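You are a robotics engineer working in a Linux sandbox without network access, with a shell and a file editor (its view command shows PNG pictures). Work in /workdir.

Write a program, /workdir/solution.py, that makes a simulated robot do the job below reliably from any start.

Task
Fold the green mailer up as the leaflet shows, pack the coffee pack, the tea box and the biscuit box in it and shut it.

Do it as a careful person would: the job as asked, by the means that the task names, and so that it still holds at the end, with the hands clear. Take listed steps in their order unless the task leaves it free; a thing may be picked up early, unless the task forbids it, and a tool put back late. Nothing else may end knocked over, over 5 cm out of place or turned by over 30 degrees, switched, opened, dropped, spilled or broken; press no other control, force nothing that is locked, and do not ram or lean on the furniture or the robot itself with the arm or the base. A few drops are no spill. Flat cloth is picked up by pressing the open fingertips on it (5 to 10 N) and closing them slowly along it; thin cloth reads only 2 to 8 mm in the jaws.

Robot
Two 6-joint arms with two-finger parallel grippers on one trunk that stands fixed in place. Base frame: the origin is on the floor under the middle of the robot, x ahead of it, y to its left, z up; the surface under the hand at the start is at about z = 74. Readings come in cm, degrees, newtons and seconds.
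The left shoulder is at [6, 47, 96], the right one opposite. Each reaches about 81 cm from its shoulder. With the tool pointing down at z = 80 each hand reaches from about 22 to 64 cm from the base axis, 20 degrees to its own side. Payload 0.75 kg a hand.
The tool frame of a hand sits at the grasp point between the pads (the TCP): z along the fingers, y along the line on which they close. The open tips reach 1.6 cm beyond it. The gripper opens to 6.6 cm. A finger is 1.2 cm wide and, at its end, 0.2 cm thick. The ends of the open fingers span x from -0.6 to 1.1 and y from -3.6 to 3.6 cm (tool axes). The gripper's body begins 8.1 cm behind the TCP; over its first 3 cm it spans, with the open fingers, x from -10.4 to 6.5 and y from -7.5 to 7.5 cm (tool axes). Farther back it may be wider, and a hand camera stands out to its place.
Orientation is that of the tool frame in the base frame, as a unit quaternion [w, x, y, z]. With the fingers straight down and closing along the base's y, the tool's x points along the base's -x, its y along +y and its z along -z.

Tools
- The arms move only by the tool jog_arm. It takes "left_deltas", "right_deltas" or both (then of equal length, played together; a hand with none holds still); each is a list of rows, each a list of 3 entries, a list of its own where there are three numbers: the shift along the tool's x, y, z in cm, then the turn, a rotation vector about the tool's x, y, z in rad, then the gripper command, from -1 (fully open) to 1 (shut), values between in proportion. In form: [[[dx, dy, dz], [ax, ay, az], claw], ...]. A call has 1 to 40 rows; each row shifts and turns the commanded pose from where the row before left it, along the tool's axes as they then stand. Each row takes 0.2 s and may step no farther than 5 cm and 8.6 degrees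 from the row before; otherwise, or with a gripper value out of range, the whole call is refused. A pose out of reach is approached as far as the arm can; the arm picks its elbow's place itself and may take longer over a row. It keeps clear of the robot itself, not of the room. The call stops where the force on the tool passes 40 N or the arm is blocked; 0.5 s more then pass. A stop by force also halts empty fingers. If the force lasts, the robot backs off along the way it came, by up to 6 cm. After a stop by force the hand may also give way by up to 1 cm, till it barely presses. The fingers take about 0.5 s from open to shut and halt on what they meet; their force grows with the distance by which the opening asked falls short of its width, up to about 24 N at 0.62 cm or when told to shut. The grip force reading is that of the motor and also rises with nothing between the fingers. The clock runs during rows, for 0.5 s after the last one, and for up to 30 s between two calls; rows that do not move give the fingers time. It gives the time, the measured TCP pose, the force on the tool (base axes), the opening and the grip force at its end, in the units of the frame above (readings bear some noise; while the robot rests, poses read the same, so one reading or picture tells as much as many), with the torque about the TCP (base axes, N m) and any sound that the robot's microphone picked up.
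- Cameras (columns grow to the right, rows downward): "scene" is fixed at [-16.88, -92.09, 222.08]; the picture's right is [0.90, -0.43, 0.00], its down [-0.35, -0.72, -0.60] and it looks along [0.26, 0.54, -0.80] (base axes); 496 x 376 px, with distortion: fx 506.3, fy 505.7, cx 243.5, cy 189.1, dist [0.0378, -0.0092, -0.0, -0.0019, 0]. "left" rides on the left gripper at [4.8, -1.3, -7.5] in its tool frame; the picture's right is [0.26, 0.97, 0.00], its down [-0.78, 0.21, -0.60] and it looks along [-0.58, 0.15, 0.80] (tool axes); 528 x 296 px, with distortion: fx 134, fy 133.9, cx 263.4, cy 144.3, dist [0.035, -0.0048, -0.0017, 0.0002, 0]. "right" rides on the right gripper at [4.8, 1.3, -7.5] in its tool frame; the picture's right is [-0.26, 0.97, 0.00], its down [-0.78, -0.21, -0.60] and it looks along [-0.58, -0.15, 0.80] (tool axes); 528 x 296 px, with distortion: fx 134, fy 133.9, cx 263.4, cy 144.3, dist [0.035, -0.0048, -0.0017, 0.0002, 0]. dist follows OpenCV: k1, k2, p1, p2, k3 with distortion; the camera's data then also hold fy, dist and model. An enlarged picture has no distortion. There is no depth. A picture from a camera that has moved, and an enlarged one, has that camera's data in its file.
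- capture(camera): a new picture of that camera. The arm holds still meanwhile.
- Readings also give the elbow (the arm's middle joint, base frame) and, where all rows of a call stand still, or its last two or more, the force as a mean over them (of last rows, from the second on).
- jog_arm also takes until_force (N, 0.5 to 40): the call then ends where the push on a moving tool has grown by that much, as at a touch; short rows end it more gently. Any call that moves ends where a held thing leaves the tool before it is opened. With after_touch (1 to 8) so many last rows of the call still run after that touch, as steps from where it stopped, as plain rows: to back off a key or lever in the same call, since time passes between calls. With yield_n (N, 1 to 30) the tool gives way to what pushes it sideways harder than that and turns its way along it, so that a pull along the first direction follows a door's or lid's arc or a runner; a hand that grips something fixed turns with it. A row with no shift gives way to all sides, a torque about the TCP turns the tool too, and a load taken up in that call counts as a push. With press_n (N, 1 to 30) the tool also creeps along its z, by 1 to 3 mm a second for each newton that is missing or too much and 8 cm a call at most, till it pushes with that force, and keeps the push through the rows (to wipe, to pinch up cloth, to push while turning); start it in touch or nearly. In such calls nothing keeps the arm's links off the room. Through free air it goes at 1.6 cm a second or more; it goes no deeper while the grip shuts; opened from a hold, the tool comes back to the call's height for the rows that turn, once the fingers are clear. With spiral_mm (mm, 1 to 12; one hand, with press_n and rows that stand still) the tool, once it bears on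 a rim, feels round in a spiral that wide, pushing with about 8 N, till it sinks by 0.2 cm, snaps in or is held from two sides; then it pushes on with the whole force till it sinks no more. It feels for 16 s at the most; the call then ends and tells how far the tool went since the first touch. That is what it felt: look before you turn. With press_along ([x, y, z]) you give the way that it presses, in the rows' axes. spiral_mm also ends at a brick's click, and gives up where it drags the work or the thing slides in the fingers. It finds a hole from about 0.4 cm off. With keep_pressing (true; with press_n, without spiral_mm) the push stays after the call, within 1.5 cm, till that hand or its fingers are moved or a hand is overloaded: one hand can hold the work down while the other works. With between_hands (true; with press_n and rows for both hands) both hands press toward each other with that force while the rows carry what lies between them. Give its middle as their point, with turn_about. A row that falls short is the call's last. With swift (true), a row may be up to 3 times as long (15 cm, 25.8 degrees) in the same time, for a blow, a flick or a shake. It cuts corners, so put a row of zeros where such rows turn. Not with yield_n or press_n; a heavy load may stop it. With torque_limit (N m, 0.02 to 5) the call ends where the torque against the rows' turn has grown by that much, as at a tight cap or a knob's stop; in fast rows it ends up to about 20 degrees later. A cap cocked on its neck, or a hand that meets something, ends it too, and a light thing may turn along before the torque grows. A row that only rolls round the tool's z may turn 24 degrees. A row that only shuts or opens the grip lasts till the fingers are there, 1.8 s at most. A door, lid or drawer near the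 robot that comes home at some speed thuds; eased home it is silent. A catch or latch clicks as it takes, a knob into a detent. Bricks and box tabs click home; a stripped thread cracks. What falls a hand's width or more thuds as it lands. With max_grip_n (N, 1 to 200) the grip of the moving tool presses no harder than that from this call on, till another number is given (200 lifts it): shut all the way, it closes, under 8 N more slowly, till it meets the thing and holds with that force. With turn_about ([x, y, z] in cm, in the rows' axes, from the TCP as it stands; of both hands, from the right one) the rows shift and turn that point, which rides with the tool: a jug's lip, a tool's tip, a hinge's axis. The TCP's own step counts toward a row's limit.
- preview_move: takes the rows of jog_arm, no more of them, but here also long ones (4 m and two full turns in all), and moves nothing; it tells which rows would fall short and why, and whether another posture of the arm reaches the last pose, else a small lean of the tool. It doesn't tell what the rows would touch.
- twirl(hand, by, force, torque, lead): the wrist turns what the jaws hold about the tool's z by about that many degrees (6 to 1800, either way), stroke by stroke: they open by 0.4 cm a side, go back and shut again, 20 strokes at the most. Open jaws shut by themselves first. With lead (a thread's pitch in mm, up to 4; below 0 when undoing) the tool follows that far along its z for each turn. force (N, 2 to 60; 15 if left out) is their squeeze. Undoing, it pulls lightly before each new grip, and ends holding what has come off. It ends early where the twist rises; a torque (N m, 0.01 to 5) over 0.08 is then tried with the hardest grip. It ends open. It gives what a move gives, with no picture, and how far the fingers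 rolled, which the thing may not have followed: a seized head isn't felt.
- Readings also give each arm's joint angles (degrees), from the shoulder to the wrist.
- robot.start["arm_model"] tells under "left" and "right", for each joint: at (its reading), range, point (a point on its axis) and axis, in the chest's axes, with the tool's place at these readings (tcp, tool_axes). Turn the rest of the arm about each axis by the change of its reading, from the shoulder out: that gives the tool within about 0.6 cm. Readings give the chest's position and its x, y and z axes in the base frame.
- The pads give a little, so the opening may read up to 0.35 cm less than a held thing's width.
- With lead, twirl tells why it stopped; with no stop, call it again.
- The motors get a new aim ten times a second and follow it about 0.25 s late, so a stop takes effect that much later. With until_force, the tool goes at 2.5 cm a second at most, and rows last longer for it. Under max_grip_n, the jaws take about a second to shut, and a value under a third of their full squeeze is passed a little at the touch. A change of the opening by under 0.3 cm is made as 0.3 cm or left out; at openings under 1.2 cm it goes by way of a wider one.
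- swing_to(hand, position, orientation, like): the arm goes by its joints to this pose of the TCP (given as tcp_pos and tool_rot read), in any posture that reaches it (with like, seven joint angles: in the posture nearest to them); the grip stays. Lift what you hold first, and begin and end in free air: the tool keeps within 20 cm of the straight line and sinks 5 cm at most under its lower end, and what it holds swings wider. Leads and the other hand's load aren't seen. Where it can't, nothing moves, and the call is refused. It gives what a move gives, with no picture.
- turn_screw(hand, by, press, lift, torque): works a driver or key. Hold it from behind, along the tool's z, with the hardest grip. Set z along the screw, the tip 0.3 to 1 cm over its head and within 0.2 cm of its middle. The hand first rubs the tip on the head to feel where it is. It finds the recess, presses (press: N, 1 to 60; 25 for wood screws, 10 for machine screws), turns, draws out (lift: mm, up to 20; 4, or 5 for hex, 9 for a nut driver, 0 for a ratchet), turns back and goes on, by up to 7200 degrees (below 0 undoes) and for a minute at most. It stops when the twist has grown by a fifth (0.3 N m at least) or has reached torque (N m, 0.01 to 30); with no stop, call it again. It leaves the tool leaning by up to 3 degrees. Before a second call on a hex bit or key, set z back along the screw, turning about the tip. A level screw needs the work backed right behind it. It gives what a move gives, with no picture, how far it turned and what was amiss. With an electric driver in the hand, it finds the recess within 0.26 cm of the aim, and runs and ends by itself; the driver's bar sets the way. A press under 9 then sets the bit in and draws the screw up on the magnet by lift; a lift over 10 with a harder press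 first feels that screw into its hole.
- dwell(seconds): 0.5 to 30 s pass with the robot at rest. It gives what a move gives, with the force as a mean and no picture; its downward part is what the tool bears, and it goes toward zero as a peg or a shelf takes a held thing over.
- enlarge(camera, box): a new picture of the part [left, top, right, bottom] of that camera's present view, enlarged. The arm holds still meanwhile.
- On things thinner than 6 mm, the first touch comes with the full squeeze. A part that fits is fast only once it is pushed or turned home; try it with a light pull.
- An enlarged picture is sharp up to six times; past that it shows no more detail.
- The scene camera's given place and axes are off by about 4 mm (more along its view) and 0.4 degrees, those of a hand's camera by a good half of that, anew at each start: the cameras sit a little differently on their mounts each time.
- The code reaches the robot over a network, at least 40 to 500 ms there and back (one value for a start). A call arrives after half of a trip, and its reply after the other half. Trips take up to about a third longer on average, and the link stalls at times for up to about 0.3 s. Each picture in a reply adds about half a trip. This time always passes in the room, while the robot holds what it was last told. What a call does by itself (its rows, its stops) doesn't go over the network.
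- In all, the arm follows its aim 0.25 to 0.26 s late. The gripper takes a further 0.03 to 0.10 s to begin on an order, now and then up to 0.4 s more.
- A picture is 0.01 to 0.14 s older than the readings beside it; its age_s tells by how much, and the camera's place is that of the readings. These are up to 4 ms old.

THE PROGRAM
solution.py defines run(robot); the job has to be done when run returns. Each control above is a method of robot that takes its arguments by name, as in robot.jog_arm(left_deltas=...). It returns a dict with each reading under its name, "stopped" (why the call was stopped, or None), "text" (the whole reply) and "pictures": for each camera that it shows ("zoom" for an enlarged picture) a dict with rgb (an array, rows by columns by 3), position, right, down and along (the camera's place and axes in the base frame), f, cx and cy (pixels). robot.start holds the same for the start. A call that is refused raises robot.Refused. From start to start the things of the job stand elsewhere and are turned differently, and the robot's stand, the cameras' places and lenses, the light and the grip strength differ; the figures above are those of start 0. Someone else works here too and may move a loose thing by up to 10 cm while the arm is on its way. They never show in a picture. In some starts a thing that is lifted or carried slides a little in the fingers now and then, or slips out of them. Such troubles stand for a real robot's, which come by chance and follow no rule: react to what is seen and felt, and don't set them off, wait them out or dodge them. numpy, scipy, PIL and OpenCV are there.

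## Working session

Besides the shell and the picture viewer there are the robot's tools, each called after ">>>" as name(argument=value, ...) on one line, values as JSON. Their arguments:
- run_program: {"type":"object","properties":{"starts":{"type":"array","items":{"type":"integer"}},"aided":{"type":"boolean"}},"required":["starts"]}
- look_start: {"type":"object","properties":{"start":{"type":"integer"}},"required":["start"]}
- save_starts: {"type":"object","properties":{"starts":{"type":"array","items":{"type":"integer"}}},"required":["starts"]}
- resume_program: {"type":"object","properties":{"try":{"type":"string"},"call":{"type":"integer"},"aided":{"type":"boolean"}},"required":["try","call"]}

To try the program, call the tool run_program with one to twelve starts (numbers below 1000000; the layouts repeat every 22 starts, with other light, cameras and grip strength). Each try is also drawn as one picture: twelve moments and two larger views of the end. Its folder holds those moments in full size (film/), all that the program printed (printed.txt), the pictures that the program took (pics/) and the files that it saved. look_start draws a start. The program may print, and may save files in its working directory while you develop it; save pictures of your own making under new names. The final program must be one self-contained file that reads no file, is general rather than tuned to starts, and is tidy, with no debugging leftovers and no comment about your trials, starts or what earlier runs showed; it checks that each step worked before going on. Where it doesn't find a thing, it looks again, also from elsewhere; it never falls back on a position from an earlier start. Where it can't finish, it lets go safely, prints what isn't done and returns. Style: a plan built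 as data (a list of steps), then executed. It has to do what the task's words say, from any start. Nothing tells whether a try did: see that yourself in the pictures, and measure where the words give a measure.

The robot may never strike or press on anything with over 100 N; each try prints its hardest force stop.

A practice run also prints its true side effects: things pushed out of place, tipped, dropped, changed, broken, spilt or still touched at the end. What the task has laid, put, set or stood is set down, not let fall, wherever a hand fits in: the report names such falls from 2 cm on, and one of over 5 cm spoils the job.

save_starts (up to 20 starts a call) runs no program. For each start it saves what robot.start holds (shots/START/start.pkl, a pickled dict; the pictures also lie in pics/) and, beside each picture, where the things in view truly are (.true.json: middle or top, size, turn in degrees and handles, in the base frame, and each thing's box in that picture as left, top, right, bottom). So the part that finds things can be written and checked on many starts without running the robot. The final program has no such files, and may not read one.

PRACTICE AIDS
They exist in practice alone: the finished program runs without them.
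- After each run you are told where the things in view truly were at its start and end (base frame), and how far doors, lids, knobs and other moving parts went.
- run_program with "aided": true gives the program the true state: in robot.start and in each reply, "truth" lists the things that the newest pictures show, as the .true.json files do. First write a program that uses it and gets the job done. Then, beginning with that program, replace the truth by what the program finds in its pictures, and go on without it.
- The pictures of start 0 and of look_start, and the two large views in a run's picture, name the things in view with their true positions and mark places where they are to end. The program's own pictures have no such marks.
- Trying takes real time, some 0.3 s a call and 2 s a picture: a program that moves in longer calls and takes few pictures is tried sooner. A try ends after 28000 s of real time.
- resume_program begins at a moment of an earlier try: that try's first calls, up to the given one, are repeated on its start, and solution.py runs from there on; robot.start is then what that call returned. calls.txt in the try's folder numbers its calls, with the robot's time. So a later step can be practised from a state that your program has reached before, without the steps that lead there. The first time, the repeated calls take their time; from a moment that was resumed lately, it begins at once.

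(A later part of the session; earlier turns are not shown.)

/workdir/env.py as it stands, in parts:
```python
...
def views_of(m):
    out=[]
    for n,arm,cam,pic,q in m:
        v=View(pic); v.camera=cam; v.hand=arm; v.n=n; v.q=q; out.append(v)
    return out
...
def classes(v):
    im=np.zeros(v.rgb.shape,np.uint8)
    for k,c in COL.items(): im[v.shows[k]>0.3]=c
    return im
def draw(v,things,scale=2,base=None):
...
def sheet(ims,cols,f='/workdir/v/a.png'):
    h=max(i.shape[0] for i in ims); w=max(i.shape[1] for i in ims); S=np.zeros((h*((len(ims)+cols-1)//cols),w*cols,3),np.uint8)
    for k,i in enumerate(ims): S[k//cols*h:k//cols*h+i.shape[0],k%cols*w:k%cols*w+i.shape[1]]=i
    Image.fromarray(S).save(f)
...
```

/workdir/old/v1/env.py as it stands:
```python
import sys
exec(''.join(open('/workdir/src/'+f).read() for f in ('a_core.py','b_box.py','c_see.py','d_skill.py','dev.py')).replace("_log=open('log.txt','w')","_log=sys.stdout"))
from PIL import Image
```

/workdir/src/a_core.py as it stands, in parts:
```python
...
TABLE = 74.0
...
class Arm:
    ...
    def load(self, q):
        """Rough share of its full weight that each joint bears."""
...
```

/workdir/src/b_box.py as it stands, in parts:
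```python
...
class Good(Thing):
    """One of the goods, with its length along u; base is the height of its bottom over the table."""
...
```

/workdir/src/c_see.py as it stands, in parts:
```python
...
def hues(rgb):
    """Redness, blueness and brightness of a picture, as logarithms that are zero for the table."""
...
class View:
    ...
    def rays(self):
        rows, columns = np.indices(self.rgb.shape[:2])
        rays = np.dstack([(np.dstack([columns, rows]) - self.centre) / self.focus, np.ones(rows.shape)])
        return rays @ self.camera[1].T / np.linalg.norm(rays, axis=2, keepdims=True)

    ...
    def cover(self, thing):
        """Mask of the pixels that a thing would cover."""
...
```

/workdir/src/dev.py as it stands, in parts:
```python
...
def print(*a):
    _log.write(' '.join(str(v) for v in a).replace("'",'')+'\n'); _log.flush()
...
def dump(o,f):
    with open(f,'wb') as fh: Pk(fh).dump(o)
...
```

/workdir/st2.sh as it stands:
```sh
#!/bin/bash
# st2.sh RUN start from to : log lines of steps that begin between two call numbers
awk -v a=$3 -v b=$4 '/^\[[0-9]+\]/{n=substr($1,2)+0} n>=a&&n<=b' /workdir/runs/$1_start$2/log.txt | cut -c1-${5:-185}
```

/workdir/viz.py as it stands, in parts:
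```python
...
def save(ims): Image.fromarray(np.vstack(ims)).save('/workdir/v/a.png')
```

```bash
cd /workdir && cat src/f_pack.py src/g_plan.py
```

```text
# ---------------------------------------------------------------- the goods

PACKING_AXES = tilt(-14, 0, 180)
PACKED_U = 0.6  # leaves room for the flap behind the front wall
PACKED_EDGE = 8.5  # leaves room for the wings along the side walls


def own_hand(thing):
    return 'left' if thing.place[1] > 0 else 'right'


class Packer(Folder):
    """Picks the goods up and sets them down."""

    def grasp_for(self, name, depth, orientations):
        """The hand, and the tool axes in the good's frame, that take it most squarely with room to spare."""
        good = self.goods[name]
        hand, choices = own_hand(good), []
        arm = self.rig.arms[hand]
        for axes, way in product(orientations, (good, good.at(good.place + (0, 0, 180)))):
            pose = way.pose((0, 0, good.size[2] - depth), axes, OPEN)
            if arm.has_play(pose) and arm.has_play(shifted(pose, 8 * Z)):
                q = self.rig.solve(hand, pose)
                body = arm_points(arm, q, OPEN)
                room = room_distance(body[body[:, 2] > TABLE + 4]).min()
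                choices.append((min(room, 1.5) - np.abs(axes[:2, 2]) @ (0.5, 2.5) - abs(q[5] + 20) / 2000, way, axes))
        if not choices:
            raise Trouble(f'the {name} is out of reach')
        _, self.goods[name], axes = max(choices, key=lambda choice: choice[0])
        return hand, axes

    def pick(self, name, depth, orientations):
        """Takes one of the goods by its long sides; gives the hand and a function for the pose that sets it at a place."""
        def at(place, base, grip=SHUT):
            return good.at(place, base).pose((0, 0, good.size[2] - depth), axes, grip)

        rig = self.rig
        for _ in range(4):
            (hand, axes), good = self.grasp_for(name, depth, orientations), self.goods[name]
            self.park(OTHER[hand])
            if self.inspect(hand, name, at(good.place, good.base + 9, OPEN)):
                (hand, axes), good = self.grasp_for(name, depth, orientations), self.goods[name]
                self.travel(hand, at(good.place, good.base + (8 if good.base else 5), OPEN))
                self.goods[name] = self.recognise(name, [self.picture(hand)], good.place) or good
                if np.linalg.norm(self.goods[name].origin - good.origin) < 2:
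                    break
        else:
            raise Trouble(f'the {name} keeps moving')
        self.goods[name] = good
        rig.move({hand: at(good.place, good.base, OPEN)}, step=1, rest=1)
        if rig.pose(hand).p[2] - rig.target(hand).p[2] > 0.5 * depth:
            self.lift_off(hand)
            raise Trouble(f'a finger has come down on the {name}')
        grasp = at(good.place, good.base)
        rig.move({hand: grasp}, rest=6, max_grip_n=20)
        if abs(rig.gap(hand) - good.size[1]) > 0.7:
            raise Trouble(f'the {name} is not in the jaws')
        self.load[hand] = name, (good.corners() - grasp.p) @ grasp.R
        rig.move({hand: at(good.place, 8.3 if good.base else 1.5)}, step=1.5, carrying=True)
        return hand, at

    def set_down(self, hand, at, place, base, play):
        """Lowers the good that a hand carries, opens by play and rises."""
        rig, good = self.rig, self.goods[self.load[hand][0]]
        if rig.gap(hand) < good.size[1] - 0.7:
            raise Trouble(f'the {good.name} has slipped out')
        rig.move({hand: at(place, base + 1.3)}, step=1.2, rest=1, carrying=True)
        rig.trim(hand, carrying=True)
        rig.move({hand: at(place, base - 0.1)}, step=0.7, rest=1, carrying=True)
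        grip = grip_for(good.size[1] + play)
        rig.move({hand: at(place, base - 0.1, grip)}, rest=3, max_grip_n=200)
        del self.load[hand]
        self.goods[good.name] = good.at(place, base)
        rig.move({hand: [at(place, base + 3, grip), at(place, base + 11, grip)]}, step=1.5, rest=1)
        self.inspect(hand, good.name, at(place, base + 11, OPEN))

    def is_aside(self, name):
        corners = self.goods[name].corners()
        return np.abs(corners[:, 1]).min() > 34.5 and corners[:, 0].min() > 23

    def free_spots(self, good, hand):
        """Places at a hand's side of the table, the nearest one that the other goods leave free first."""
        others = [other for other in self.goods.values() if other.name != good.name]

        def cost(place):
            corners = good.at(place).corners()
            room = min(other.distance(np.linspace(corners, corners[::-1], 5).reshape(-1, 3)).min() for other in others)
            turned = abs((place[2] - good.place[2] + 180) % 360 - 180)
            return np.hypot(*(place - good.place)[:2]) + 20 * max(4 - room, 0) + turned / 100

        return sorted(np.array(list(product(range(30, 54, 2), (39, 43, 48), (0, 180)))) * (1, SIDE[hand], 1), key=cost)

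    def set_aside(self, name):
        """Moves one of the goods out of the room that the folding takes."""
        hand, at = self.pick(name, 1.9, [tilt(*by) for by in product((0, 15, -15), (0, 10, -10, 18, -18, 26, -26))])
        place = next(p for p in self.free_spots(self.goods[name], hand) if self.rig.arms[hand].has_play(at(p, 0)))
        self.travel(hand, at(place, 1.5))
        self.set_down(hand, at, place, 0, 1.4)

    def packed_corners(self, name):
        return self.box.local(self.goods[name].corners())

    def is_packed(self, name):
        return bool(self.goods[name].base) and (np.abs(self.packed_corners(name))[:, :2] < (6.2, 9.7)).all()

    def pack(self, name, depth, v=None):
        """Sets one of the goods into the box, at v or else between the others."""
        def in_base(across):
            return np.r_[self.box.point(PACKED_U, across, 0)[:2], self.box.place[2]]

        if v is None:
            edges = [self.packed_corners(other)[:, 1] for other in self.goods if other != name]
            v = np.mean([edge[np.abs(edge).argmin()] for edge in edges])
        hand, at = self.pick(name, depth, [PACKING_AXES])
        if not self.goods[name].base:
            beside = in_base(19 * SIDE[hand])
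            self.travel(hand, at(beside, 1.5))
            self.rig.move({hand: at(beside, 8.3)}, carrying=True)
        self.rig.move({hand: at(in_base(v), 8.3)}, rest=1, carrying=True)
        self.set_down(hand, at, in_base(v), CARD, 0.35)
        if all(good.base for good in self.goods.values()):
            self.check_packed(hand)

    def outer_edge(self, name):
        return np.abs(self.packed_corners(name)[:, 1]).max()

    def shove(self, name):
        """Pushes a packed good up to its side wall, with the hand from across the box."""
        u, v, _ = self.box.local(self.goods[name].origin)
        side, half = np.sign(v), self.goods[name].size[1] / 2
        hand, end = 'right' if side > 0 else 'left', PACKED_EDGE - half

        def at(middle, w):
            return self.box.pose((u, side * (middle - half - 0.6), w), mirrored(hand, tilt(-6, 10, 90)), grip_for(3.5))

        self.park(OTHER[hand])
        self.approach(hand, at(abs(v) - 1.2, 13))
        self.rig.move({hand: at(abs(v) - 1.2, 1.4)}, step=2)
        self.rig.move({hand: at(end, 1.4)}, step=0.5, rest=1)
        self.rig.move({hand: [at(end - 1, 1.4), at(end - 1, 13)]}, rest=1)
        self.inspect(hand, name, at(end - 1, 13)._replace(grip=OPEN))

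    def check_packed(self, hand):
        """Looks where all the goods lie in the box."""
        self.park(OTHER[hand])
        self.travel(hand, self.box.pose((PACKED_U, 0, 13), PACKING_AXES, OPEN))
        views = [self.picture(hand)]
        for name, good in self.goods.items():
            self.goods[name] = self.recognise(name, views, good.place) or good

    def draw_in(self, name):
        """Draws a packed good away from its side wall, with a fingertip on its top."""
        u, v, _ = self.box.local(self.goods[name].origin)
        hand, end = 'left' if v > 0 else 'right', v - np.sign(v) * (self.outer_edge(name) - PACKED_EDGE + 0.3)

        def at(v, over=0, down=0):
            return self.box.pose((u, v, CARD + self.goods[name].size[2] + over), PACKING_AXES, push=(0, 0, -down))

        self.park(OTHER[hand])
        self.approach(hand, at(v, 9))
        self.rig.move({hand: [at(v, 1), at(v), at(v, down=5)]}, step=1.5, rest=1)
        self.rig.move({hand: at(end, down=5)}, step=0.3, rest=1)
        self.rig.move({hand: [at(end), at(end, 9)]}, step=1.5)
        self.look()
        self.check_packed(hand)


# ---------------------------------------------------------------- shutting the box

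class Job(Packer):
    """Shuts the packed box, and gets the hands free when something has gone wrong."""

    def crease_flap(self):
        """Slides the open jaws over the flap from its side and bends it."""
        self.clamp('right')
        rig, lid, start = self.rig, self.box.folds['lid'], self.box.folds['flap']

        def at(angle, gap=0.7, v=7):
            box = self.box.but({'lid': lid + angle / 15, 'flap': angle})
            return box.pose(box.spot('flap', 27.42, v), box.axes('flap') @ lean(90, 90, -90), grip_for(gap))

        self.travel('left', at(start, 6.6, 19))
        rig.move({'left': at(start, 6.6)}, step=2, rest=1)
        for gap in (1.3, 0.7):
            rig.move({'left': at(start, gap)}, rest=3)
        rig.move({'left': [*map(at, span(start, 120, 17))]}, rest=1)
        rig.wait(3)
        rig.move({'left': [*map(at, span(120, 55, 17))]})
        rig.move({'left': at(55, 3.3)}, rest=2)
        rig.move({'left': at(55, 3.3, 20)})
        self.unclamp()

    def fold_wings(self, place):
        """Holds the lid by both wings, creases it, and lowers it with the wings folded in.

        On the way the box is slid out to a place where the wrists have room behind the wings."""
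        rig, folds = self.rig, self.box.folds

        def at(hand, lid, wing, gap=0, down=0, box=None):
            box, panel = (box or self.box).but({'lid': lid, hand + ' wing': wing}), hand + ' wing'
            axes = box.axes(panel) @ mirrored(hand, lean(49, 90, -90))
            return box.pose(box.spot(panel, 19.95, 12.38 * SIDE[hand]), axes, grip_for(gap), push=(0, 0, -down))

        def found(hand, gap):
            return at(hand, folds['lid'], folds[hand + ' wing'], gap)

        def both(way, down, **pace):
            rig.move({h: [at(h, lid, wing, down=down) for lid, wing in way] for h in HANDS}, rest=1, **pace)

        for hand in HANDS:
            self.approach(hand, backed(found(hand, 6.6), 7), bend=-1)
        for gap in (6.6, 1.3):
            rig.move({h: found(h, gap) for h in HANDS}, step=2, rest=3)
        rig.move({h: found(h, 0) for h in HANDS}, rest=4, max_grip_n=12)
        start = min(folds['lid'], 8)
        both([(start, np.mean([folds[h + ' wing'] for h in HANDS]) / 2), (start, -5), (0, -5)], 2)
        boxes = self.box.on_the_way(place, 5)
        rig.move({h: [at(h, lid, -5, down=4, box=box) for lid, box in zip((14, 28, 42, 56, 70), boxes)] for h in HANDS},
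                 step=2, rest=1)
        self.box = boxes[-1]
        rig.wait(10)
        both([(50, 0), (30, 0), (8, 0)], 2)
        both([(8, wing) for wing in span(0, 92, 16)], 1, turn_step=2.5)
        both([(lid, 92) for lid in span(8, 39, 8)], 2)
        rig.wait(4)
        both([(39, 90)], 0)
        rig.move({h: at(h, 39, 90, 2.2) for h in HANDS}, rest=6, max_grip_n=200)
        out = {h: backed(at(h, 39, 90, 2.2), 5.3) for h in HANDS}
        rig.move(out, step=1, rest=1)
        rig.move({h: [shifted(out[h], vec(0, 6 * SIDE[h], 0)), shifted(out[h], vec(2, 12 * SIDE[h], 8))] for h in HANDS}, step=2)

    def tuck_flap(self):
        """Leads the flap in behind the front wall, while the right hand backs the box."""
        rig, box = self.rig, self.box
        lid, flap = box.folds['lid'], box.folds['flap']

        def finger(lid, flap, gap=0.25):
            point = box.but({'lid': lid, 'flap': flap}).spot('flap', 27.72, -2, -gap)
            axes = turn(Y, -np.interp(lid, [55, 62, 71], [16, 22, 28])) @ lean(90, 14)
            return box.pose(point, axes, grip_for(4.5), -1)

        def backstop(u, w=4.2):
            return box.pose((u, -1.5, w), turn(Y, 20) @ lean(-90, 20, 90), grip_for(5))

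        self.approach('right', backstop(10, 16))
        self.travel('left', finger(lid, flap, 7))
        rig.move({'right': [backstop(8.5), backstop(7)]}, step=1.5)
        way = [(lid, flap), (lid + 2, max(flap, 75)), (max(lid + 5, 52), 100), (max(lid + 7, 56), 114)]
        rig.move({'left': [finger(*angles) for angles in way]}, step=1, rest=1)
        rig.move({'left': [finger(61, 117), finger(66, 116), finger(71, 112)]}, step=0.7, rest=1)
        rig.move({'left': [finger(71, 108, 1), backed(finger(71, 108, 1), 8)]})
        rig.move({'right': [backstop(8.5), backstop(10, 16)]})

    def press_lid(self):
        def at(angle, gap=0.25, force=0):
            return self.box.pose(self.on_lid(angle, 10, 0, -gap), tilt(-10, 12, 180), push=(0, 0, -force))

        start = self.box.folds['lid']
        self.park('right')
        self.approach('left', at(start - 2, 4))
        self.rig.move({'left': [at(start), *map(at, span(start, 90, 7)), at(90, force=7)]}, step=0.7, rest=2)
        self.rig.wait(15)
        self.rig.move({'left': [at(90), at(90, 8)]}, step=1)

    def let_go(self):
        """Frees each hand that is at work; a good that is still held is first put back on the table."""
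        rig = self.rig
        for hand, (name, _) in list(self.load.items()):
            try:
                if rig.gap(hand) > 2:
                    self.put_back(hand, self.goods[name])
            finally:
                del self.load[hand]
        for hand in HANDS:
            if hand != self.holder and self.clearance(hand, rig.joints(hand), rig.grip[hand]) < 3:
                pose = rig.pose(hand)._replace(grip=min(rig.grip[hand], grip_for(rig.gap(hand) + 1.5)))
                rig.move({hand: pose}, rest=3, max_grip_n=200)
                rig.move({hand: [backed(pose, 5), shifted(backed(pose, 8), 3 * Z)]}, step=1.5)

    def put_back(self, hand, good):
        pose, corners = self.rig.pose(hand), self.load[hand][1]
        under = pose.p[2] - (pose.p + corners @ pose.R.T)[:, 2].min()
        x, y, _ = self.free_spots(good, hand)[0]
        self.rig.move({hand: pose._replace(p=vec(*pose.p[:2], TABLE + under + 8.5))}, carrying=True)
        self.travel(hand, pose._replace(p=vec(x, y, TABLE + under + 4)))
        self.rig.move({hand: pose._replace(p=vec(x, y, TABLE + under))}, step=1.2, rest=1, carrying=True)
        self.goods[good.name] = good.at((x, y, 0), 0)


# ---------------------------------------------------------------- the plan

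# act(job) does a step and done(job) tells whether it is done. folds are the angles at which the
# creases should then come to rest; the mailer is looked at afterwards unless they are None.
# needs names an earlier step that must still hold; locks are the folds that the step fixes for good.
Step = namedtuple('Step', 'name act done folds needs locks', defaults=[None, None, ()])
TRIES = 8


def do(skill, *args):
    return lambda job: skill(job, *args)


def folded(least):
    return lambda job: all(job.box.folds[name] >= angle for name, angle in least.items())


def either(*checks):
    return lambda job: any(check(job) for check in checks)


def ear_steps(hand, place):
    return [Step(f'fold the {hand} {end} ear in', do(Job.fold_ear, hand, end, top, place),
                 folded({f'{hand} {end} ear': 62}), {f'{hand} {end} ear': rest})
            for end, top, rest in (('back', 158, 85), ('front', 152, 92))]


def side_steps(hand, place):
    outer, inner = hand + ' outer wall', hand + ' inner wall'
    upright = dict.fromkeys([outer, inner, hand + ' front ear', hand + ' back ear', 'front wall', 'back wall'], 90)
    return [Step(f'curl the {hand} side', do(Job.curl_side, hand, place), folded({outer: 35, inner: 15}),
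                 {outer: 50, inner: 31}),
            Step(f'roll and lock the {hand} side', do(Job.roll_side, hand, place),
                 lambda job: inner in job.locked and job.box.folds[outer] > 80, upright, f'curl the {hand} side', upright)]


def packing_steps(name, depth, v):
    return [Step(f'pack the {name}', do(Job.pack, name, depth, v), do(Job.is_packed, name)),
            Step(f'push the {name} to its wall', do(Job.shove, name),
                 lambda job: job.outer_edge(name) > PACKED_EDGE - 0.35)]


def room_step(name):
    return Step(f'leave room for a wing beside the {name}', do(Job.draw_in, name),
                lambda job: job.outer_edge(name) < PACKED_EDGE + 0.4)


def make_plan():
    near, far, middle, outmost, closing = (31.5, -2, 0), (43.5, -2, 0), (39.5, 1, 0), (51.5, 0, 0), (37, -3, -5)
    facing = {'left': (42, -2, -12), 'right': (42, -2, 12)}
    wings_in = {'lid': 27, 'left wing': 72, 'right wing': 72}
    return [
        Step('find the blank and the goods', Job.survey, lambda job: job.seen is not None),
        *(Step(f'set the {name} aside', do(Job.set_aside, name), do(Job.is_aside, name)) for name in SIZES),
        Step('lay the blank straight', do(Job.lay_blank, near), do(Job.lies_at, near, (1.5, 2, 5)), {}),
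        Step('lift the right wing', Job.lift_wing, either(folded({'right wing': 7}), folded({'back wall': 10})),
             {'right wing': 16}),
        Step('bend the front wall', Job.bend_front_wall, folded({'front wall': 9}), {'front wall': 18}, 'lift the right wing'),
        Step('raise the back wall', Job.raise_back_wall, folded({'back wall': 68}),
             {'back wall': 86, 'lid': 3, 'left back ear': -35, 'right back ear': -35}, 'lift the right wing'),
        Step('push the blank outward', do(Job.push_blank, far), do(Job.lies_at, np.add(far, (2, 0, 0)), (4, 5, 10)), {}),
        Step('raise the front wall', Job.raise_front_wall, folded({'front wall': 58}), {'front wall': 76}),
        *ear_steps('right', facing['right']),
        *ear_steps('left', facing['left']),
        *side_steps('left', facing['left']),
        Step('lean the lid back', Job.lean_lid_back, lambda job: job.box.folds['lid'] < -15, {'lid': -30}),
        *side_steps('right', facing['right']),
        Step('set the tray straight', do(Job.carry_to, middle),
             lambda job: not job.holder and job.lies_at(middle, (2.5, 2.5, 6)), {}),
        *packing_steps('coffee pack', 2.1, 3.3),
        *packing_steps('tea box', 2.0, -3.1),
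        Step('pack the biscuit box', do(Job.pack, 'biscuit box', 1.0), do(Job.is_packed, 'biscuit box')),
        *map(room_step, SIZES),
        Step('crease the flap', Job.crease_flap, folded({'flap': 40}), {'flap': 54}),
        Step('fold the wings in', do(Job.fold_wings, outmost), folded(wings_in),
             {'lid': 37, 'left wing': 86, 'right wing': 86}),
        Step('draw the box near', do(Job.draw_near, closing), lambda job: job.box.place[0] < 41, {}),
        Step('tuck the flap in', Job.tuck_flap, folded({'lid': 58, 'flap': 85}), {'lid': 67, 'flap': 108},
             'fold the wings in'),
        Step('press the lid shut', Job.press_lid, folded({'lid': 85, 'flap': 80}), {'lid': 89, 'flap': 91},
             'tuck the flap in'),
    ]


def attempt(name, *actions):
    """Does things in turn, up to the first that gets into trouble; tells whether all went well."""
    try:
        for action in actions:
            action()
    except Trouble as trouble:
        print(f'{name}: {trouble}')
        return False
    return True


def perform(job, step):
    """Tries a step once, and looks at what came of it."""
    if not attempt(step.name, lambda: step.act(job)):
        attempt('letting go', job.let_go)
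        seen = not job.seen or attempt('looking', lambda: job.look(step.folds))
    else:
        seen = step.folds is None or attempt('looking', lambda: job.note(step.folds), job.look)
    if not seen:
        job.box = job.seen


def execute(job, plan):
    """Works through the plan; gives the steps that are left undone."""
    names, tries, i = [step.name for step in plan], Counter(), 0
    while i < len(plan):
        step = plan[i]
        if step.done(job):
            job.locked.update(step.locks)
            if step.locks:
                job.note(step.locks)
            i += 1
        elif tries[i] == TRIES:
            break
        elif step.needs and not plan[names.index(step.needs)].done(job):
            tries[i] += 1
            i = names.index(step.needs)
        else:
            tries[i] += 1
            perform(job, step)
    return plan[i:]


def run(robot):
    job = Job(robot)
    undone = execute(job, make_plan())
    attempt('clearing the hands', job.unclamp, lambda: job.park(*HANDS))
    print('Not done: ' + '; '.join(step.name for step in undone) if undone else 'The mailer is folded, packed and shut.')
```

```bash
cd /workdir && cat src/dev.py cf.py gd.py eg.py env.py; ls runs/081_start9 | head -80; ./st2.sh 081 9 380 520 200
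```

```text
import pickle, os, traceback, time
np.set_printoptions(precision=2,suppress=True,linewidth=200)
_log=open('log.txt','w')
def print(*a):
    _log.write(' '.join(str(v) for v in a).replace("'",'')+'\n'); _log.flush()
ABBR={'green mailer '+k:k for k in PANELS}
for _s in HANDS: ABBR[f'green mailer {_s} lid wing']=_s+' wing'
ABBR['green mailer tuck flap']='flap'
def short(n): return ''.join(w[0] for w in n.split()).upper() if ' ' in n else n.upper()
class DEV: n=0; truth={}; fresh=set(); off=np.zeros(3); resume=None; stop=None; said={}; t0=time.time(); pics=0; verbose=0; job=None
def note_truth(r):
    for t in r.get('truth') or []: DEV.truth[t['name']]=t; DEV.fresh.add(t['name'])
_call=Rig.call
def call(s,name,**a):
    DEV.n+=1; r=_call(s,name,**a); note_truth(r); DEV.pics+=name in('capture','enlarge')
    extra=[l for l in r['text'].split('\n') if not l.startswith(('time:','left_','right_','chest','stop')) and 'joints allow' not in l]
    if r.get('stopped'): print('   STOP',DEV.n,r['stopped'][:80])
    if extra and name in('jog_arm','swing_to','dwell'): print('   TEXT',DEV.n,str(extra)[:200])
    if name=='jog_arm' and not r.get('stopped') and DEV.job and DEV.job.box:
        for h in HANDS:
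            if h+'_deltas' in a:
                d=s.pose(h).p-s.target(h).p
                if np.linalg.norm(d)>(0 if DEV.verbose else 1.0) and not getattr(DEV,'spy',0): print(f'   off #{DEV.n}',h[0],'tip',DEV.job.box.local(s.tip(h)),'d',d@DEV.job.box.R,'F',(vec(*r[h+'_ft_force'])@DEV.job.box.R).round(),'gap',s.gap(h))
    if getattr(DEV,'spy',0) and name in('jog_arm','dwell','swing_to'):
        n=DEV.n; call(s,'capture',camera='scene'); [call(s,'capture',camera=h) for h in getattr(DEV,'eyes',())]; T={ABBR[k]:t['now'] for k,t in DEV.truth.items() if 'now' in t and k in ABBR}; S=DEV.__dict__.get('spied',{}); DEV.spied=S
        o=' '.join(f'{short(k)}={v:.0f}' for k,v in T.items() if abs(v-S.get(k,0))>=getattr(DEV,'fine',2)); S.update({k:v for k,v in T.items() if abs(v-S.get(k,0))>=getattr(DEV,'fine',2)})
        hs=[h for h in HANDS if h+'_deltas' in a]; B=DEV.job.box; t=DEV.truth['green mailer']
        print(f'    #{n}',name[:3],*[f"{h[0]} {B.local(s.tip(h)).round(1)} d{((s.pose(h).p-s.target(h).p)@B.R).round(1)} F{(vec(*r[h+'_ft_force'])@B.R).round()} g{s.gap(h)}" for h in hs],'|',o,'M',(true_place()+DEV.off-B.place).round(1),t['tilt'] or '')
    return r
Rig.call=call
_move=Rig.move
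def move(s,paths,*a,**k):
    paths={h:[w] if isinstance(w,Pose) else list(w) for h,w in paths.items()}
    if not(getattr(DEV,'spy',0) and getattr(DEV,'split',0)): return _move(s,paths,*a,**k)
    for i in range(max(map(len,paths.values()))): _move(s,{h:w[min(i,len(w)-1)] for h,w in paths.items()},*a,**k)
Rig.move=move
_vinit=View.__init__
def vinit(s,*a): _vinit(s,*a); s.n=DEV.n; s.pic={k:a[0].get(k) for k in ('rgb','f','cx','cy','position','right','down','along','fy','dist') if k in a[0]}
View.__init__=vinit
class Pk(pickle.Pickler):
    def persistent_id(s,o):
        if isinstance(o,type) and globals().get(o.__name__) is o: return o.__name__
        if o is getattr(DEV,'robot',DEV): return '#robot'
class Unpk(pickle.Unpickler):
    def persistent_load(s,k): return getattr(DEV,'robot',None) if k=='#robot' else globals()[k]
def dump(o,f):
    with open(f,'wb') as fh: Pk(fh).dump(o)
def load(f): return Unpk(open(f,'rb')).load()
def true_folds():
    T={ABBR[n]:t['now'] for n,t in DEV.truth.items() if 'now' in t and n in ABBR}
    for h in HANDS: T[h+' inner wall']=(T.get(h+' inner wall',0)+T.pop(h+' wall top',0))/2
    return T
def true_place(name='green mailer'):
    t=DEV.truth[name]; return vec(*t['centre'][:2],t['yaw']+90)
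def meta(views): return [(v.n,v.arm and v.arm.name,v.camera,v.pic,v.q) for v in views]
_fit=fit_mailer
_look=Cell.look
def look(s,*a):
    DEV.spy=0; DEV.fresh=set(); DEV.looking=(s.holder,s.box,s.seen); _look(s,*a)
Cell.look=look
def fit_mailer(views,expected,before,fixed):
    T=true_folds(); fresh={ABBR.get(n) for n in DEV.fresh}; o=''
    if getattr(DEV,'cheat',0): m=Mailer(true_place()+DEV.off,{n:T[n] if n in fresh and n not in fixed else expected.folds[n] for n in FOLDS})
    else: m=_fit(views,expected,before,fixed)
    L=[round(likeness([v],m),2) for v in views]
    for n in FOLDS:
        a,b=m.folds[n],T.get(n,0) if DEV.truth else m.folds[n]
        if abs(b-DEV.said.get(n,0))>4 or abs(a-b)>5 and n in fresh:
            o+=f" {short(n)}={a:.0f}"+((f"/{b:.0f}"*int(abs(a-b)>2) if n in fresh else f"/({b:.0f})")+'!'*int(abs(a-b)>10 and n in fresh) if DEV.truth else ''); DEV.said[n]=b
    e=f" err {(m.place-true_place()-DEV.off+180)%360-180}"*(not getattr(DEV,'cheat',0))+(f" TILT {DEV.truth['green mailer']['tilt']}" if DEV.truth['green mailer']['tilt'] else '') if DEV.truth else ''
    print(f'   look #{DEV.n}',m.place.round(1),e,[float(l) for l in L],o)
    dump(dict(step=DEV.step,holder=DEV.job.holder,goods=[(g.name,g.place,g.base) for g in DEV.job.goods.values()],views=meta(views),expected=(expected.place,expected.folds),before=(before.place,before.folds),seen=(DEV.job.seen.place,DEV.job.seen.folds),fixed=set(fixed),fit=(m.place,m.folds),truth=(true_place()+DEV.off,T,fresh) if DEV.truth else None),f'look_{DEV.n:03}.pkl')
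    return m
_cal=calibrate
def calibrate(arms,views,blank):
    m=_cal(arms,views,blank)
    if DEV.truth: DEV.off=(m.place-true_place()+180)%360-180
    print('   cal',blank.place,m.place,'off',DEV.off,np.sort([likeness([v],m) for v in views])[[0,1,3,10]],[arms[h].errors[:6] for h in HANDS]); return m
_like=likeness
_rec=Cell.recognise
def recognise(s,name,views,near=None):
    g=_rec(s,name,views,near); e=''
    if g and name in DEV.truth:
        e=g.place-true_place(name)-DEV.off; e[2]=(e[2]+90)%180-90; e=f"err {e}"+(f" TILT {DEV.truth[name]['tilt']}" if DEV.truth[name]['tilt'] else '')
    print(f'   good #{DEV.n}',name[:3],len(views),g and (g.place.round(1) if not g.base else f'in {s.box.local(g.origin)[:2]} {(g.place[2]-s.box.place[2]+90)%180-90:.0f}'),g and round(likeness(views,g),2),e,'SIDE'*int(bool(g and g.size[1]<4)))
    dump(dict(name=name,views=meta(views),near=near,box=(s.box.place,s.box.folds),locked=set(s.locked),truth=true_place(name)+DEV.off if name in DEV.truth else None),f'good_{DEV.n:03}_{name[:3]}.pkl')
    return g
Cell.recognise=recognise
_route=Cell.route
def route(s,hand,end,grip):
    r=_route(s,hand,end,grip); st=s.rig.goal[hand]
    c=[s.clearance(hand,q,grip) for a,b in zip([st]+r,r) for q in np.linspace(a,b,int(np.abs(b-a).max()/4)+2)]
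    if min(c)<min(1.5,c[0]-.4,c[-1]-.4) or DEV.verbose>1: print(f'   route #{DEV.n}',hand,len(r),f'{c[0]:.1f} {min(c):.1f} {c[-1]:.1f}',end.round())
    return r
Cell.route=route
_perform=perform
class Halt(Exception): pass
def perform(job,step):
    DEV.step=step.name
    DEV.spy=any(step.name.startswith(n) for n in getattr(DEV,'watch',()))
    if DEV.stop and step.name.startswith(DEV.stop): raise Halt
    now,job.rig.now=job.rig.now,None
    dump((job,step.name,{k:getattr(DEV,k) for k in('n','truth','off','said')}),f'state_{DEV.n:03}.pkl'); job.rig.now=now
    print(f"[{DEV.n}] {step.name}  t={now['time']:.0f}"); _perform(job,step)
def run(robot):
    DEV.robot=robot; plan=make_plan()
    try:
        if DEV.resume:
            def when(f):
                n=int(f[-7:-4]); return float([l for l in open(os.path.dirname(f)+'/calls.txt') if l.split()[0]==str(n)][0].split()[1])
            f,opts=min(DEV.resume,key=lambda r:abs(when(r[0])-robot.start['time'])); exec(opts,globals()); plan=make_plan(); print('from',f[-28:])
            job,name,d=load(f); job.rig.now=robot.start; job.rig.__dict__.setdefault('bias',dict.fromkeys(HANDS,0))
            for k,v in d.items(): setattr(DEV,k,v)
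            plan=plan[[s.name for s in plan].index(getattr(DEV,'first',name)):]
            plan=[s._replace(needs=s.needs if s.needs in [t.name for t in plan] else None) for s in plan]
        else: job=Job(robot)
        DEV.job=job; note_truth(robot.start)
        undone=execute(job,plan)
        DEV.spy=0
        if not DEV.resume: attempt('clearing the hands',job.unclamp,lambda:job.park(*HANDS))
        print('UNDONE',undone[0].name) if undone else print('ALL DONE')
        job.close_up()
    except Halt: pass
    except Exception: print(traceback.format_exc()[-1200:])
    print(f'calls {DEV.n} pics {DEV.pics} real {time.time()-DEV.t0:.0f} cpu {time.process_time():.0f}')
exec(open('/workdir/env.py').read())
d=load(sys.argv[1]); ims=[]
for v in views_of(d['views']): ims+=[draw(v,[],0.8),draw(v,[],0.8,classes(v))]
sheet(ims,4)
exec(open('/workdir/env.py').read())
R=glob.glob(f'/workdir/runs/{sys.argv[1]}'+('' if '_' in sys.argv[1] else '*'))[0]; ims=[]
for n in sys.argv[2:]:
    d=load(glob.glob(f'{R}/good_{int(n):03}_*.pkl')[0])
    for v in views_of(d['views'])[:1]:
        G=[(Good(d['name'],d['truth'],0.3*(abs(d['truth'][1])<12)),(0,0,255))] if d['truth'] is not None else []
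        ims+=[draw(v,G,1.5)[:330,100:700],draw(v,G,1.5,classes(v))[:330,100:700]]
sheet(ims,2)
# eg.py run : refits recorded goods
exec(open('/workdir/env.py').read())
from multiprocessing import Pool
def one(f):
    d=load(f); V=views_of(d['views']); c=Cell.__new__(Cell); c.box=Mailer(d['box'][0]); c.locked=d['locked']
    if d['near'] is not None and np.abs(d['near'][1])>60: d['near']=None
    g=_rec(c,d['name'],V,d['near'])
    if not g: return f[-27:]+f' {len(V)} None'
    e=g.place-d['truth']; e[2]=(e[2]+90)%180-90; L=likeness(V,g)
    return (f'{f[-27:]} {len(V)} {e} L {L:.2f}'+' SIDE'*int(g.size[1]<4)) if np.abs(e[:2]).max()>.4 or abs(e[2])>3 or L<.85 or g.size[1]<4 else (*e,L)
if __name__=='__main__':
    F=[f for r in sys.argv[1].split(',') for f in sorted(glob.glob(f'/workdir/runs/{r}*/good_*.pkl')) if not('064_start0' in f and int(f[-11:-8])>110)]
    with Pool(2) as p: R=p.map(one,F)
    [print(r) for r in R if isinstance(r,str)]; A=np.array([r for r in R if not isinstance(r,str)]); print(len(A),'fine: rms',np.sqrt((A**2).mean(0)))
import sys,glob,json
exec(''.join(open(f).read() for f in sorted(glob.glob('/workdir/src/[a-g]_*.py'))+['/workdir/src/dev.py']).replace("_log=open('log.txt','w')","_log=sys.stdout"))
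from PIL import Image

def views_of(m):
    out=[]
    for n,arm,cam,pic,q in m:
        v=View(pic); v.camera=cam; v.hand=arm; v.n=n; v.q=q; out.append(v)
    return out
COL={'mailer':(0,200,0),'tea box':(255,255,0),'biscuit box':(255,0,0),'coffee pack':(130,60,0),'bare':(200,200,200),'cut':(255,0,255)}
def classes(v):
    im=np.zeros(v.rgb.shape,np.uint8)
    for k,c in COL.items(): im[v.shows[k]>0.3]=c
    return im
def draw(v,things,scale=2,base=None):
    im=cv2.resize(np.uint8(np.clip(v.rgb,0,255)) if base is None else base,None,fx=scale,fy=scale,interpolation=cv2.INTER_CUBIC if base is None else cv2.INTER_NEAREST)
    for t,c in things:
        if isinstance(t,Good):
            C=t.corners(); segs=[(C[i],C[j]) for i in range(8) for j in range(i) if bin(i^j).count('1')==1]
        else: segs=[(a,b) for f in t.faces() for a,b in zip(f,np.roll(f,-1,0))]
        for a,b in segs:
            P=np.linspace(a,b,6); P=P[(P-v.camera[0])@v.camera[1][:,2]>1]
            if len(P)>1: cv2.polylines(im,[np.int32(np.clip((v.project(P)+.5)*scale-.5,-1e4,1e4)*16)],False,c,1,cv2.LINE_AA,4)
    return im
def sheet(ims,cols,f='/workdir/v/a.png'):
    h=max(i.shape[0] for i in ims); w=max(i.shape[1] for i in ims); S=np.zeros((h*((len(ims)+cols-1)//cols),w*cols,3),np.uint8)
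    for k,i in enumerate(ims): S[k//cols*h:k//cols*h+i.shape[0],k%cols*w:k%cols*w+i.shape[1]]=i
    Image.fromarray(S).save(f)
from builtins import print
calls.txt
film
film.png
good_045_bis.pkl
good_045_cof.pkl
good_045_tea.pkl
good_050_tea.pkl
good_052_tea.pkl
good_066_tea.pkl
good_071_bis.pkl
good_073_bis.pkl
good_088_bis.pkl
good_400_cof.pkl
good_402_cof.pkl
good_404_cof.pkl
good_406_cof.pkl
good_408_cof.pkl
good_412_cof.pkl
good_416_cof.pkl
good_418_cof.pkl
good_430_cof.pkl
good_432_cof.pkl
good_434_cof.pkl
good_438_cof.pkl
good_442_cof.pkl
good_444_cof.pkl
good_446_cof.pkl
good_448_cof.pkl
good_462_cof.pkl
good_466_cof.pkl
good_470_cof.pkl
good_472_cof.pkl
good_474_cof.pkl
good_476_cof.pkl
good_480_cof.pkl
good_482_cof.pkl
good_496_cof.pkl
good_500_cof.pkl
good_504_cof.pkl
good_506_cof.pkl
good_508_cof.pkl
good_512_cof.pkl
good_516_cof.pkl
good_518_cof.pkl
log.txt
look_104.pkl
look_126.pkl
look_146.pkl
look_179.pkl
look_195.pkl
look_213.pkl
look_225.pkl
look_234.pkl
look_243.pkl
look_258.pkl
look_267.pkl
look_276.pkl
look_290.pkl
look_312.pkl
look_321.pkl
look_336.pkl
look_350.pkl
look_373.pkl
look_381.pkl
look_395.pkl
look_427.pkl
look_459.pkl
look_493.pkl
look_529.pkl
pics
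printed.txt
solution.py
state_000.pkl
state_045.pkl
state_066.pkl
state_088.pkl
state_104.pkl
state_126.pkl
state_146.pkl
state_179.pkl
[395] pack the coffee pack  t=933
   good #400 cof 2 [ 30.1  45.2 161. ] 0.74 err [-0.48  0.11 -0.51] 
   good #402 cof 1 [ 29.1  50.8 178.9] 0.67 err [-1.57  5.66 17.39] 
   good #404 cof 1 [ 30.1  46.5 139.5] 0.67 err [ -0.57   1.36 -22.01] 
   good #406 cof 1 [ 29.   50.6 177. ] 0.69 err [-1.63  5.47 15.49] 
   good #408 cof 1 None None  
   good #412 cof 3 [ 30.5  45.5 160.6] 0.94 err [-0.11  0.32 -0.91] 
   good #416 cof 2 [ 30.3  45.1 160.6] 0.73 err [-0.31 -0.02 -0.91] 
   good #418 cof 1 [ 29.2  50.1 172.1] 0.65 err [-1.46  4.98 10.59] 
pack the coffee pack: the coffee pack keeps moving
   look #427 [39.5  0.8  0.9]  err [ 0.06  0.11 -0.56] [0.99, 0.98, 0.98, 0.98, 0.98] 
[427] pack the coffee pack  t=978
   good #430 cof 1 [ 29.2  46.7 158.1] 0.66 err [-1.46  1.58 -3.41] 
   good #432 cof 1 [ 27.9  52.4 176.6] 0.67 err [-2.71  7.28 15.09] 
   good #434 cof 1 None None  
   good #438 cof 3 [ 30.4  45.3 160. ] 0.95 err [-0.17  0.2  -1.51] 
   good #442 cof 2 [ 30.3  45.2 160.6] 0.73 err [-0.36  0.05 -0.91] 
   good #444 cof 1 [ 29.   50.6 179.4] 0.66 err [-1.61  5.51 17.89] 
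   good #446 cof 1 [ 30.   46.8 145.4] 0.68 err [ -0.61   1.66 -16.11] 
   good #448 cof 1 [ 28.9  51.4 178.9] 0.68 err [-1.73  6.22 17.39] 
pack the coffee pack: the coffee pack keeps moving
   look #459 [39.5  0.9  0.9]  err [ 0.06  0.12 -0.58] [0.99, 0.98, 0.98, 0.98, 0.99] 
[459] pack the coffee pack  t=1022
   good #462 cof 1 None None  
   good #466 cof 3 [ 30.6  45.4 161. ] 0.94 err [-0.02  0.26 -0.51] 
   good #470 cof 2 [ 30.3  45.1 161. ] 0.73 err [-0.32 -0.04 -0.51] 
   good #472 cof 1 [27.6 48.6 99.5] 0.67 err [ -2.97   3.51 -62.01] 
   good #474 cof 1 [ 34.2  52.6 179.5] 0.79 err [ 3.53  7.51 17.99] 
   good #476 cof 1 [ 30.6  45.3 161.6] 0.99 err [-0.02  0.15  0.09] 
   good #480 cof 2 [ 30.1  45.2 161.6] 0.73 err [-0.56  0.09  0.09] 
   good #482 cof 1 [ 28.9  50.8 179.7] 0.68 err [-1.75  5.64 18.19] 
pack the coffee pack: the coffee pack keeps moving
   look #493 [39.5  0.9  0.9]  err [ 0.06  0.11 -0.57] [0.99, 0.98, 0.98, 0.98, 0.99] 
[493] pack the coffee pack  t=1071
   good #496 cof 1 None None  
   good #500 cof 3 [ 30.6  45.4 161.9] 0.95 err [-0.02  0.26  0.39] 
   good #504 cof 2 [ 30.2  45.2 161.9] 0.74 err [-0.38  0.05  0.39] 
   good #506 cof 1 [ 28.9  50.7 176.7] 0.68 err [-1.69  5.6  15.19] 
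   good #508 cof 1 None None  
   good #512 cof 3 [ 30.6  45.4 161. ] 0.95 err [-0.02  0.26 -0.51] 
   good #516 cof 2 [ 30.2  45.2 160.4] 0.74 err [-0.47  0.02 -1.11] 
   good #518 cof 1 [ 29.   50.7 178.5] 0.69 err [-1.62  5.57 16.99] 
pack the coffee pack: the coffee pack keeps moving
   look #529 [39.5  0.9  0.9]  err [ 0.07  0.11 -0.59] [0.99, 0.98, 0.98, 0.98, 0.99] 
UNDONE pack the coffee pack
calls 532 pics 187 real 1211 cpu 174
```

```bash
cd /workdir && cat > cf2.py <<'E'
exec(open('/workdir/env.py').read())
ims=[]
for f in sys.argv[2:]:
    d=load(glob.glob(f'/workdir/runs/{sys.argv[1]}/good_{int(f):03}_*.pkl')[0])
    for v in views_of(d['views']):
        G=[(Good(d['name'],d['truth'],0.3*(abs(d['truth'][1])<12)),(0,0,255))] if d['truth'] is not None else []
        ims+=[draw(v,G,1),draw(v,G,1,classes(v))]
sheet(ims,2)
E
python3 cf2.py 081_start9 400 402 476
```

```text
(no output)
```

View /workdir/v/a.png

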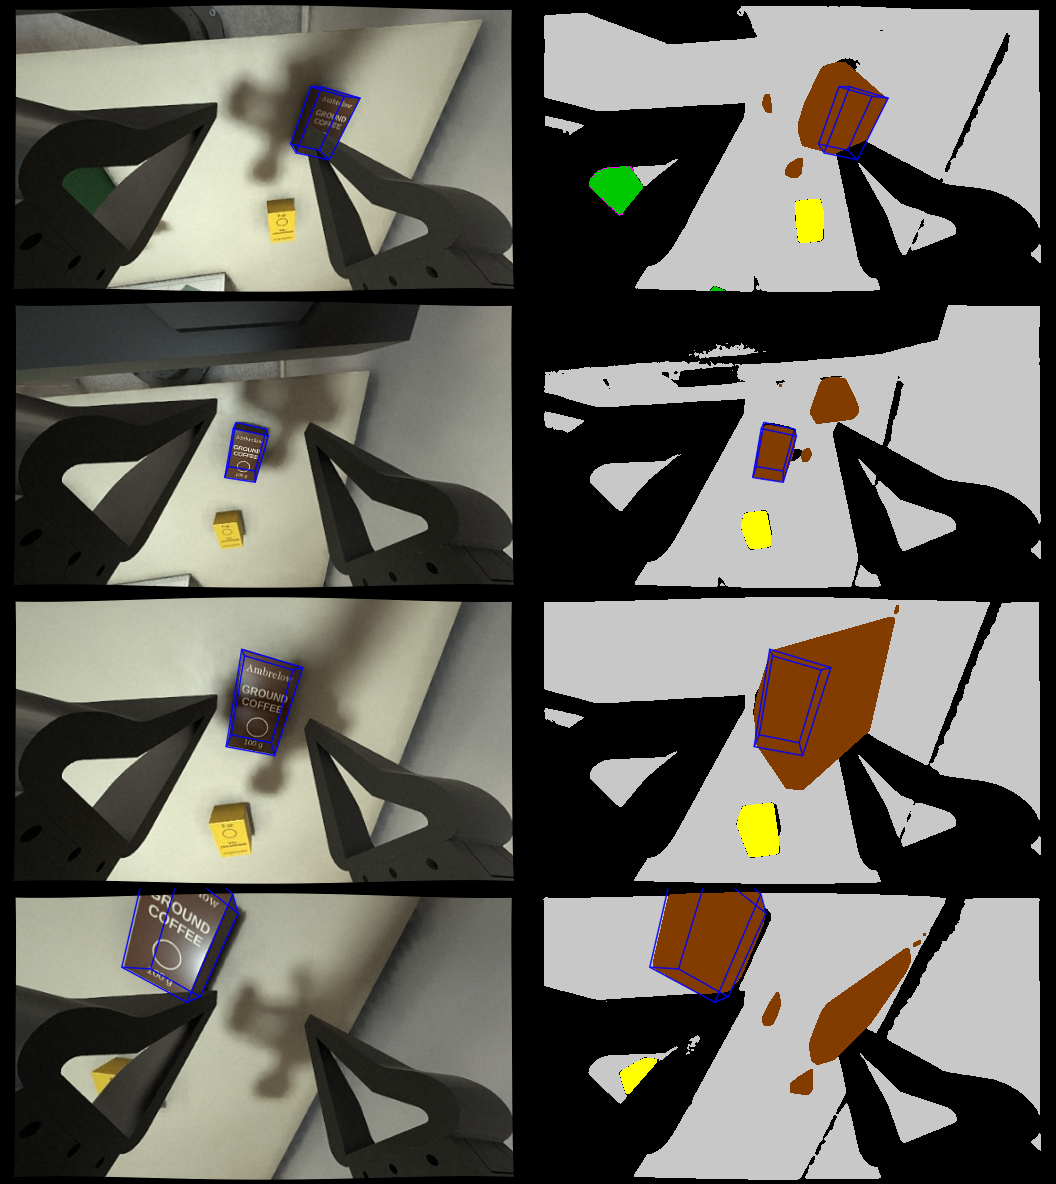

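```bash
cd /workdir && cat > x2.py <<'E'
exec(open('/workdir/env.py').read())
import pickle
from multiprocessing import Pool
def one(f):
    d=load(f); out=[]
    if d['truth'] is None: return out
    g=Good(d['name'],d['truth'],0.3*(abs(d['truth'][1])<12 and len(d['locked'])>0))
    for v in views_of(d['views']):
        H=np.dstack(hues(v.rgb)); m=v.cover(g)
        ins=cv2.erode(m,np.ones((5,5)))>0
        o,r=v.camera[0],v.rays(); gr=o+r*(TABLE-o[2])/np.minimum(r[...,2:],-1e-3)
        tab=(np.abs(gr[...,:2]-(42,0))<(22,56)).all(2)&(cv2.dilate(m,np.ones((13,13)))==0)&(cv2.dilate(np.uint8(v.shows['tea box']+v.shows['biscuit box']+v.shows['mailer']),np.ones((9,9)))==0)
        tab&=(H[...,0]>0.03)
        out.append((f,v.hand,g.base,H[ins][::5],H[tab][::5]))
    return out
if __name__=='__main__':
    F=[f for r in ('064','07','08') for f in sorted(glob.glob(f'/workdir/runs/{r}*/good_*cof.pkl'))]
    print(len(F))
    with Pool(2) as p: R=[x for r in p.map(one,F) for x in r]
    pickle.dump(R,open('/tmp/cof.pkl','wb'))
E
nproc; time python3 x2.py
cat > x3.py <<'E'
import pickle,numpy as np,cv2,collections
from PIL import Image
R=pickle.load(open('/tmp/cof.pkl','rb'))
G=collections.defaultdict(list)
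for r in R: G[int(r[0].split('start')[1].split('/')[0])].append(r)
ims=[]
for s in sorted(G):
    A=np.vstack([r[3] for r in G[s] if r[1]]); B=np.vstack([r[4] for r in G[s] if r[1]])
    row=[]
    for j,rg in ((2,(-3,0.5)),(1,(-0.5,0.3))):
        im=np.zeros((130,160,3),np.uint8)
        for c,D in ((0,A),(1,B)):
            h=np.histogram2d(D[:,j],D[:,0],(130,160),(rg,(-0.1,0.7)))[0][::-1]
            im[...,c]=np.clip(np.log1p(h)*70,0,255)
        im[:,20::20,2]=160; im[:,0]=255; im[0]=255
        cv2.putText(im,str(s),(130,14),0,.5,(255,255,255)); row.append(im)
    ims.append(np.hstack(row))
while len(ims)%4: ims.append(ims[0]*0)
Image.fromarray(np.vstack([np.hstack(ims[i:i+4]) for i in range(0,len(ims),4)])).save('v/a.png')
E
python3 x3.py
```

```text
2
213
real	0m15.340s
user	0m21.477s
sys	0m7.994s
```

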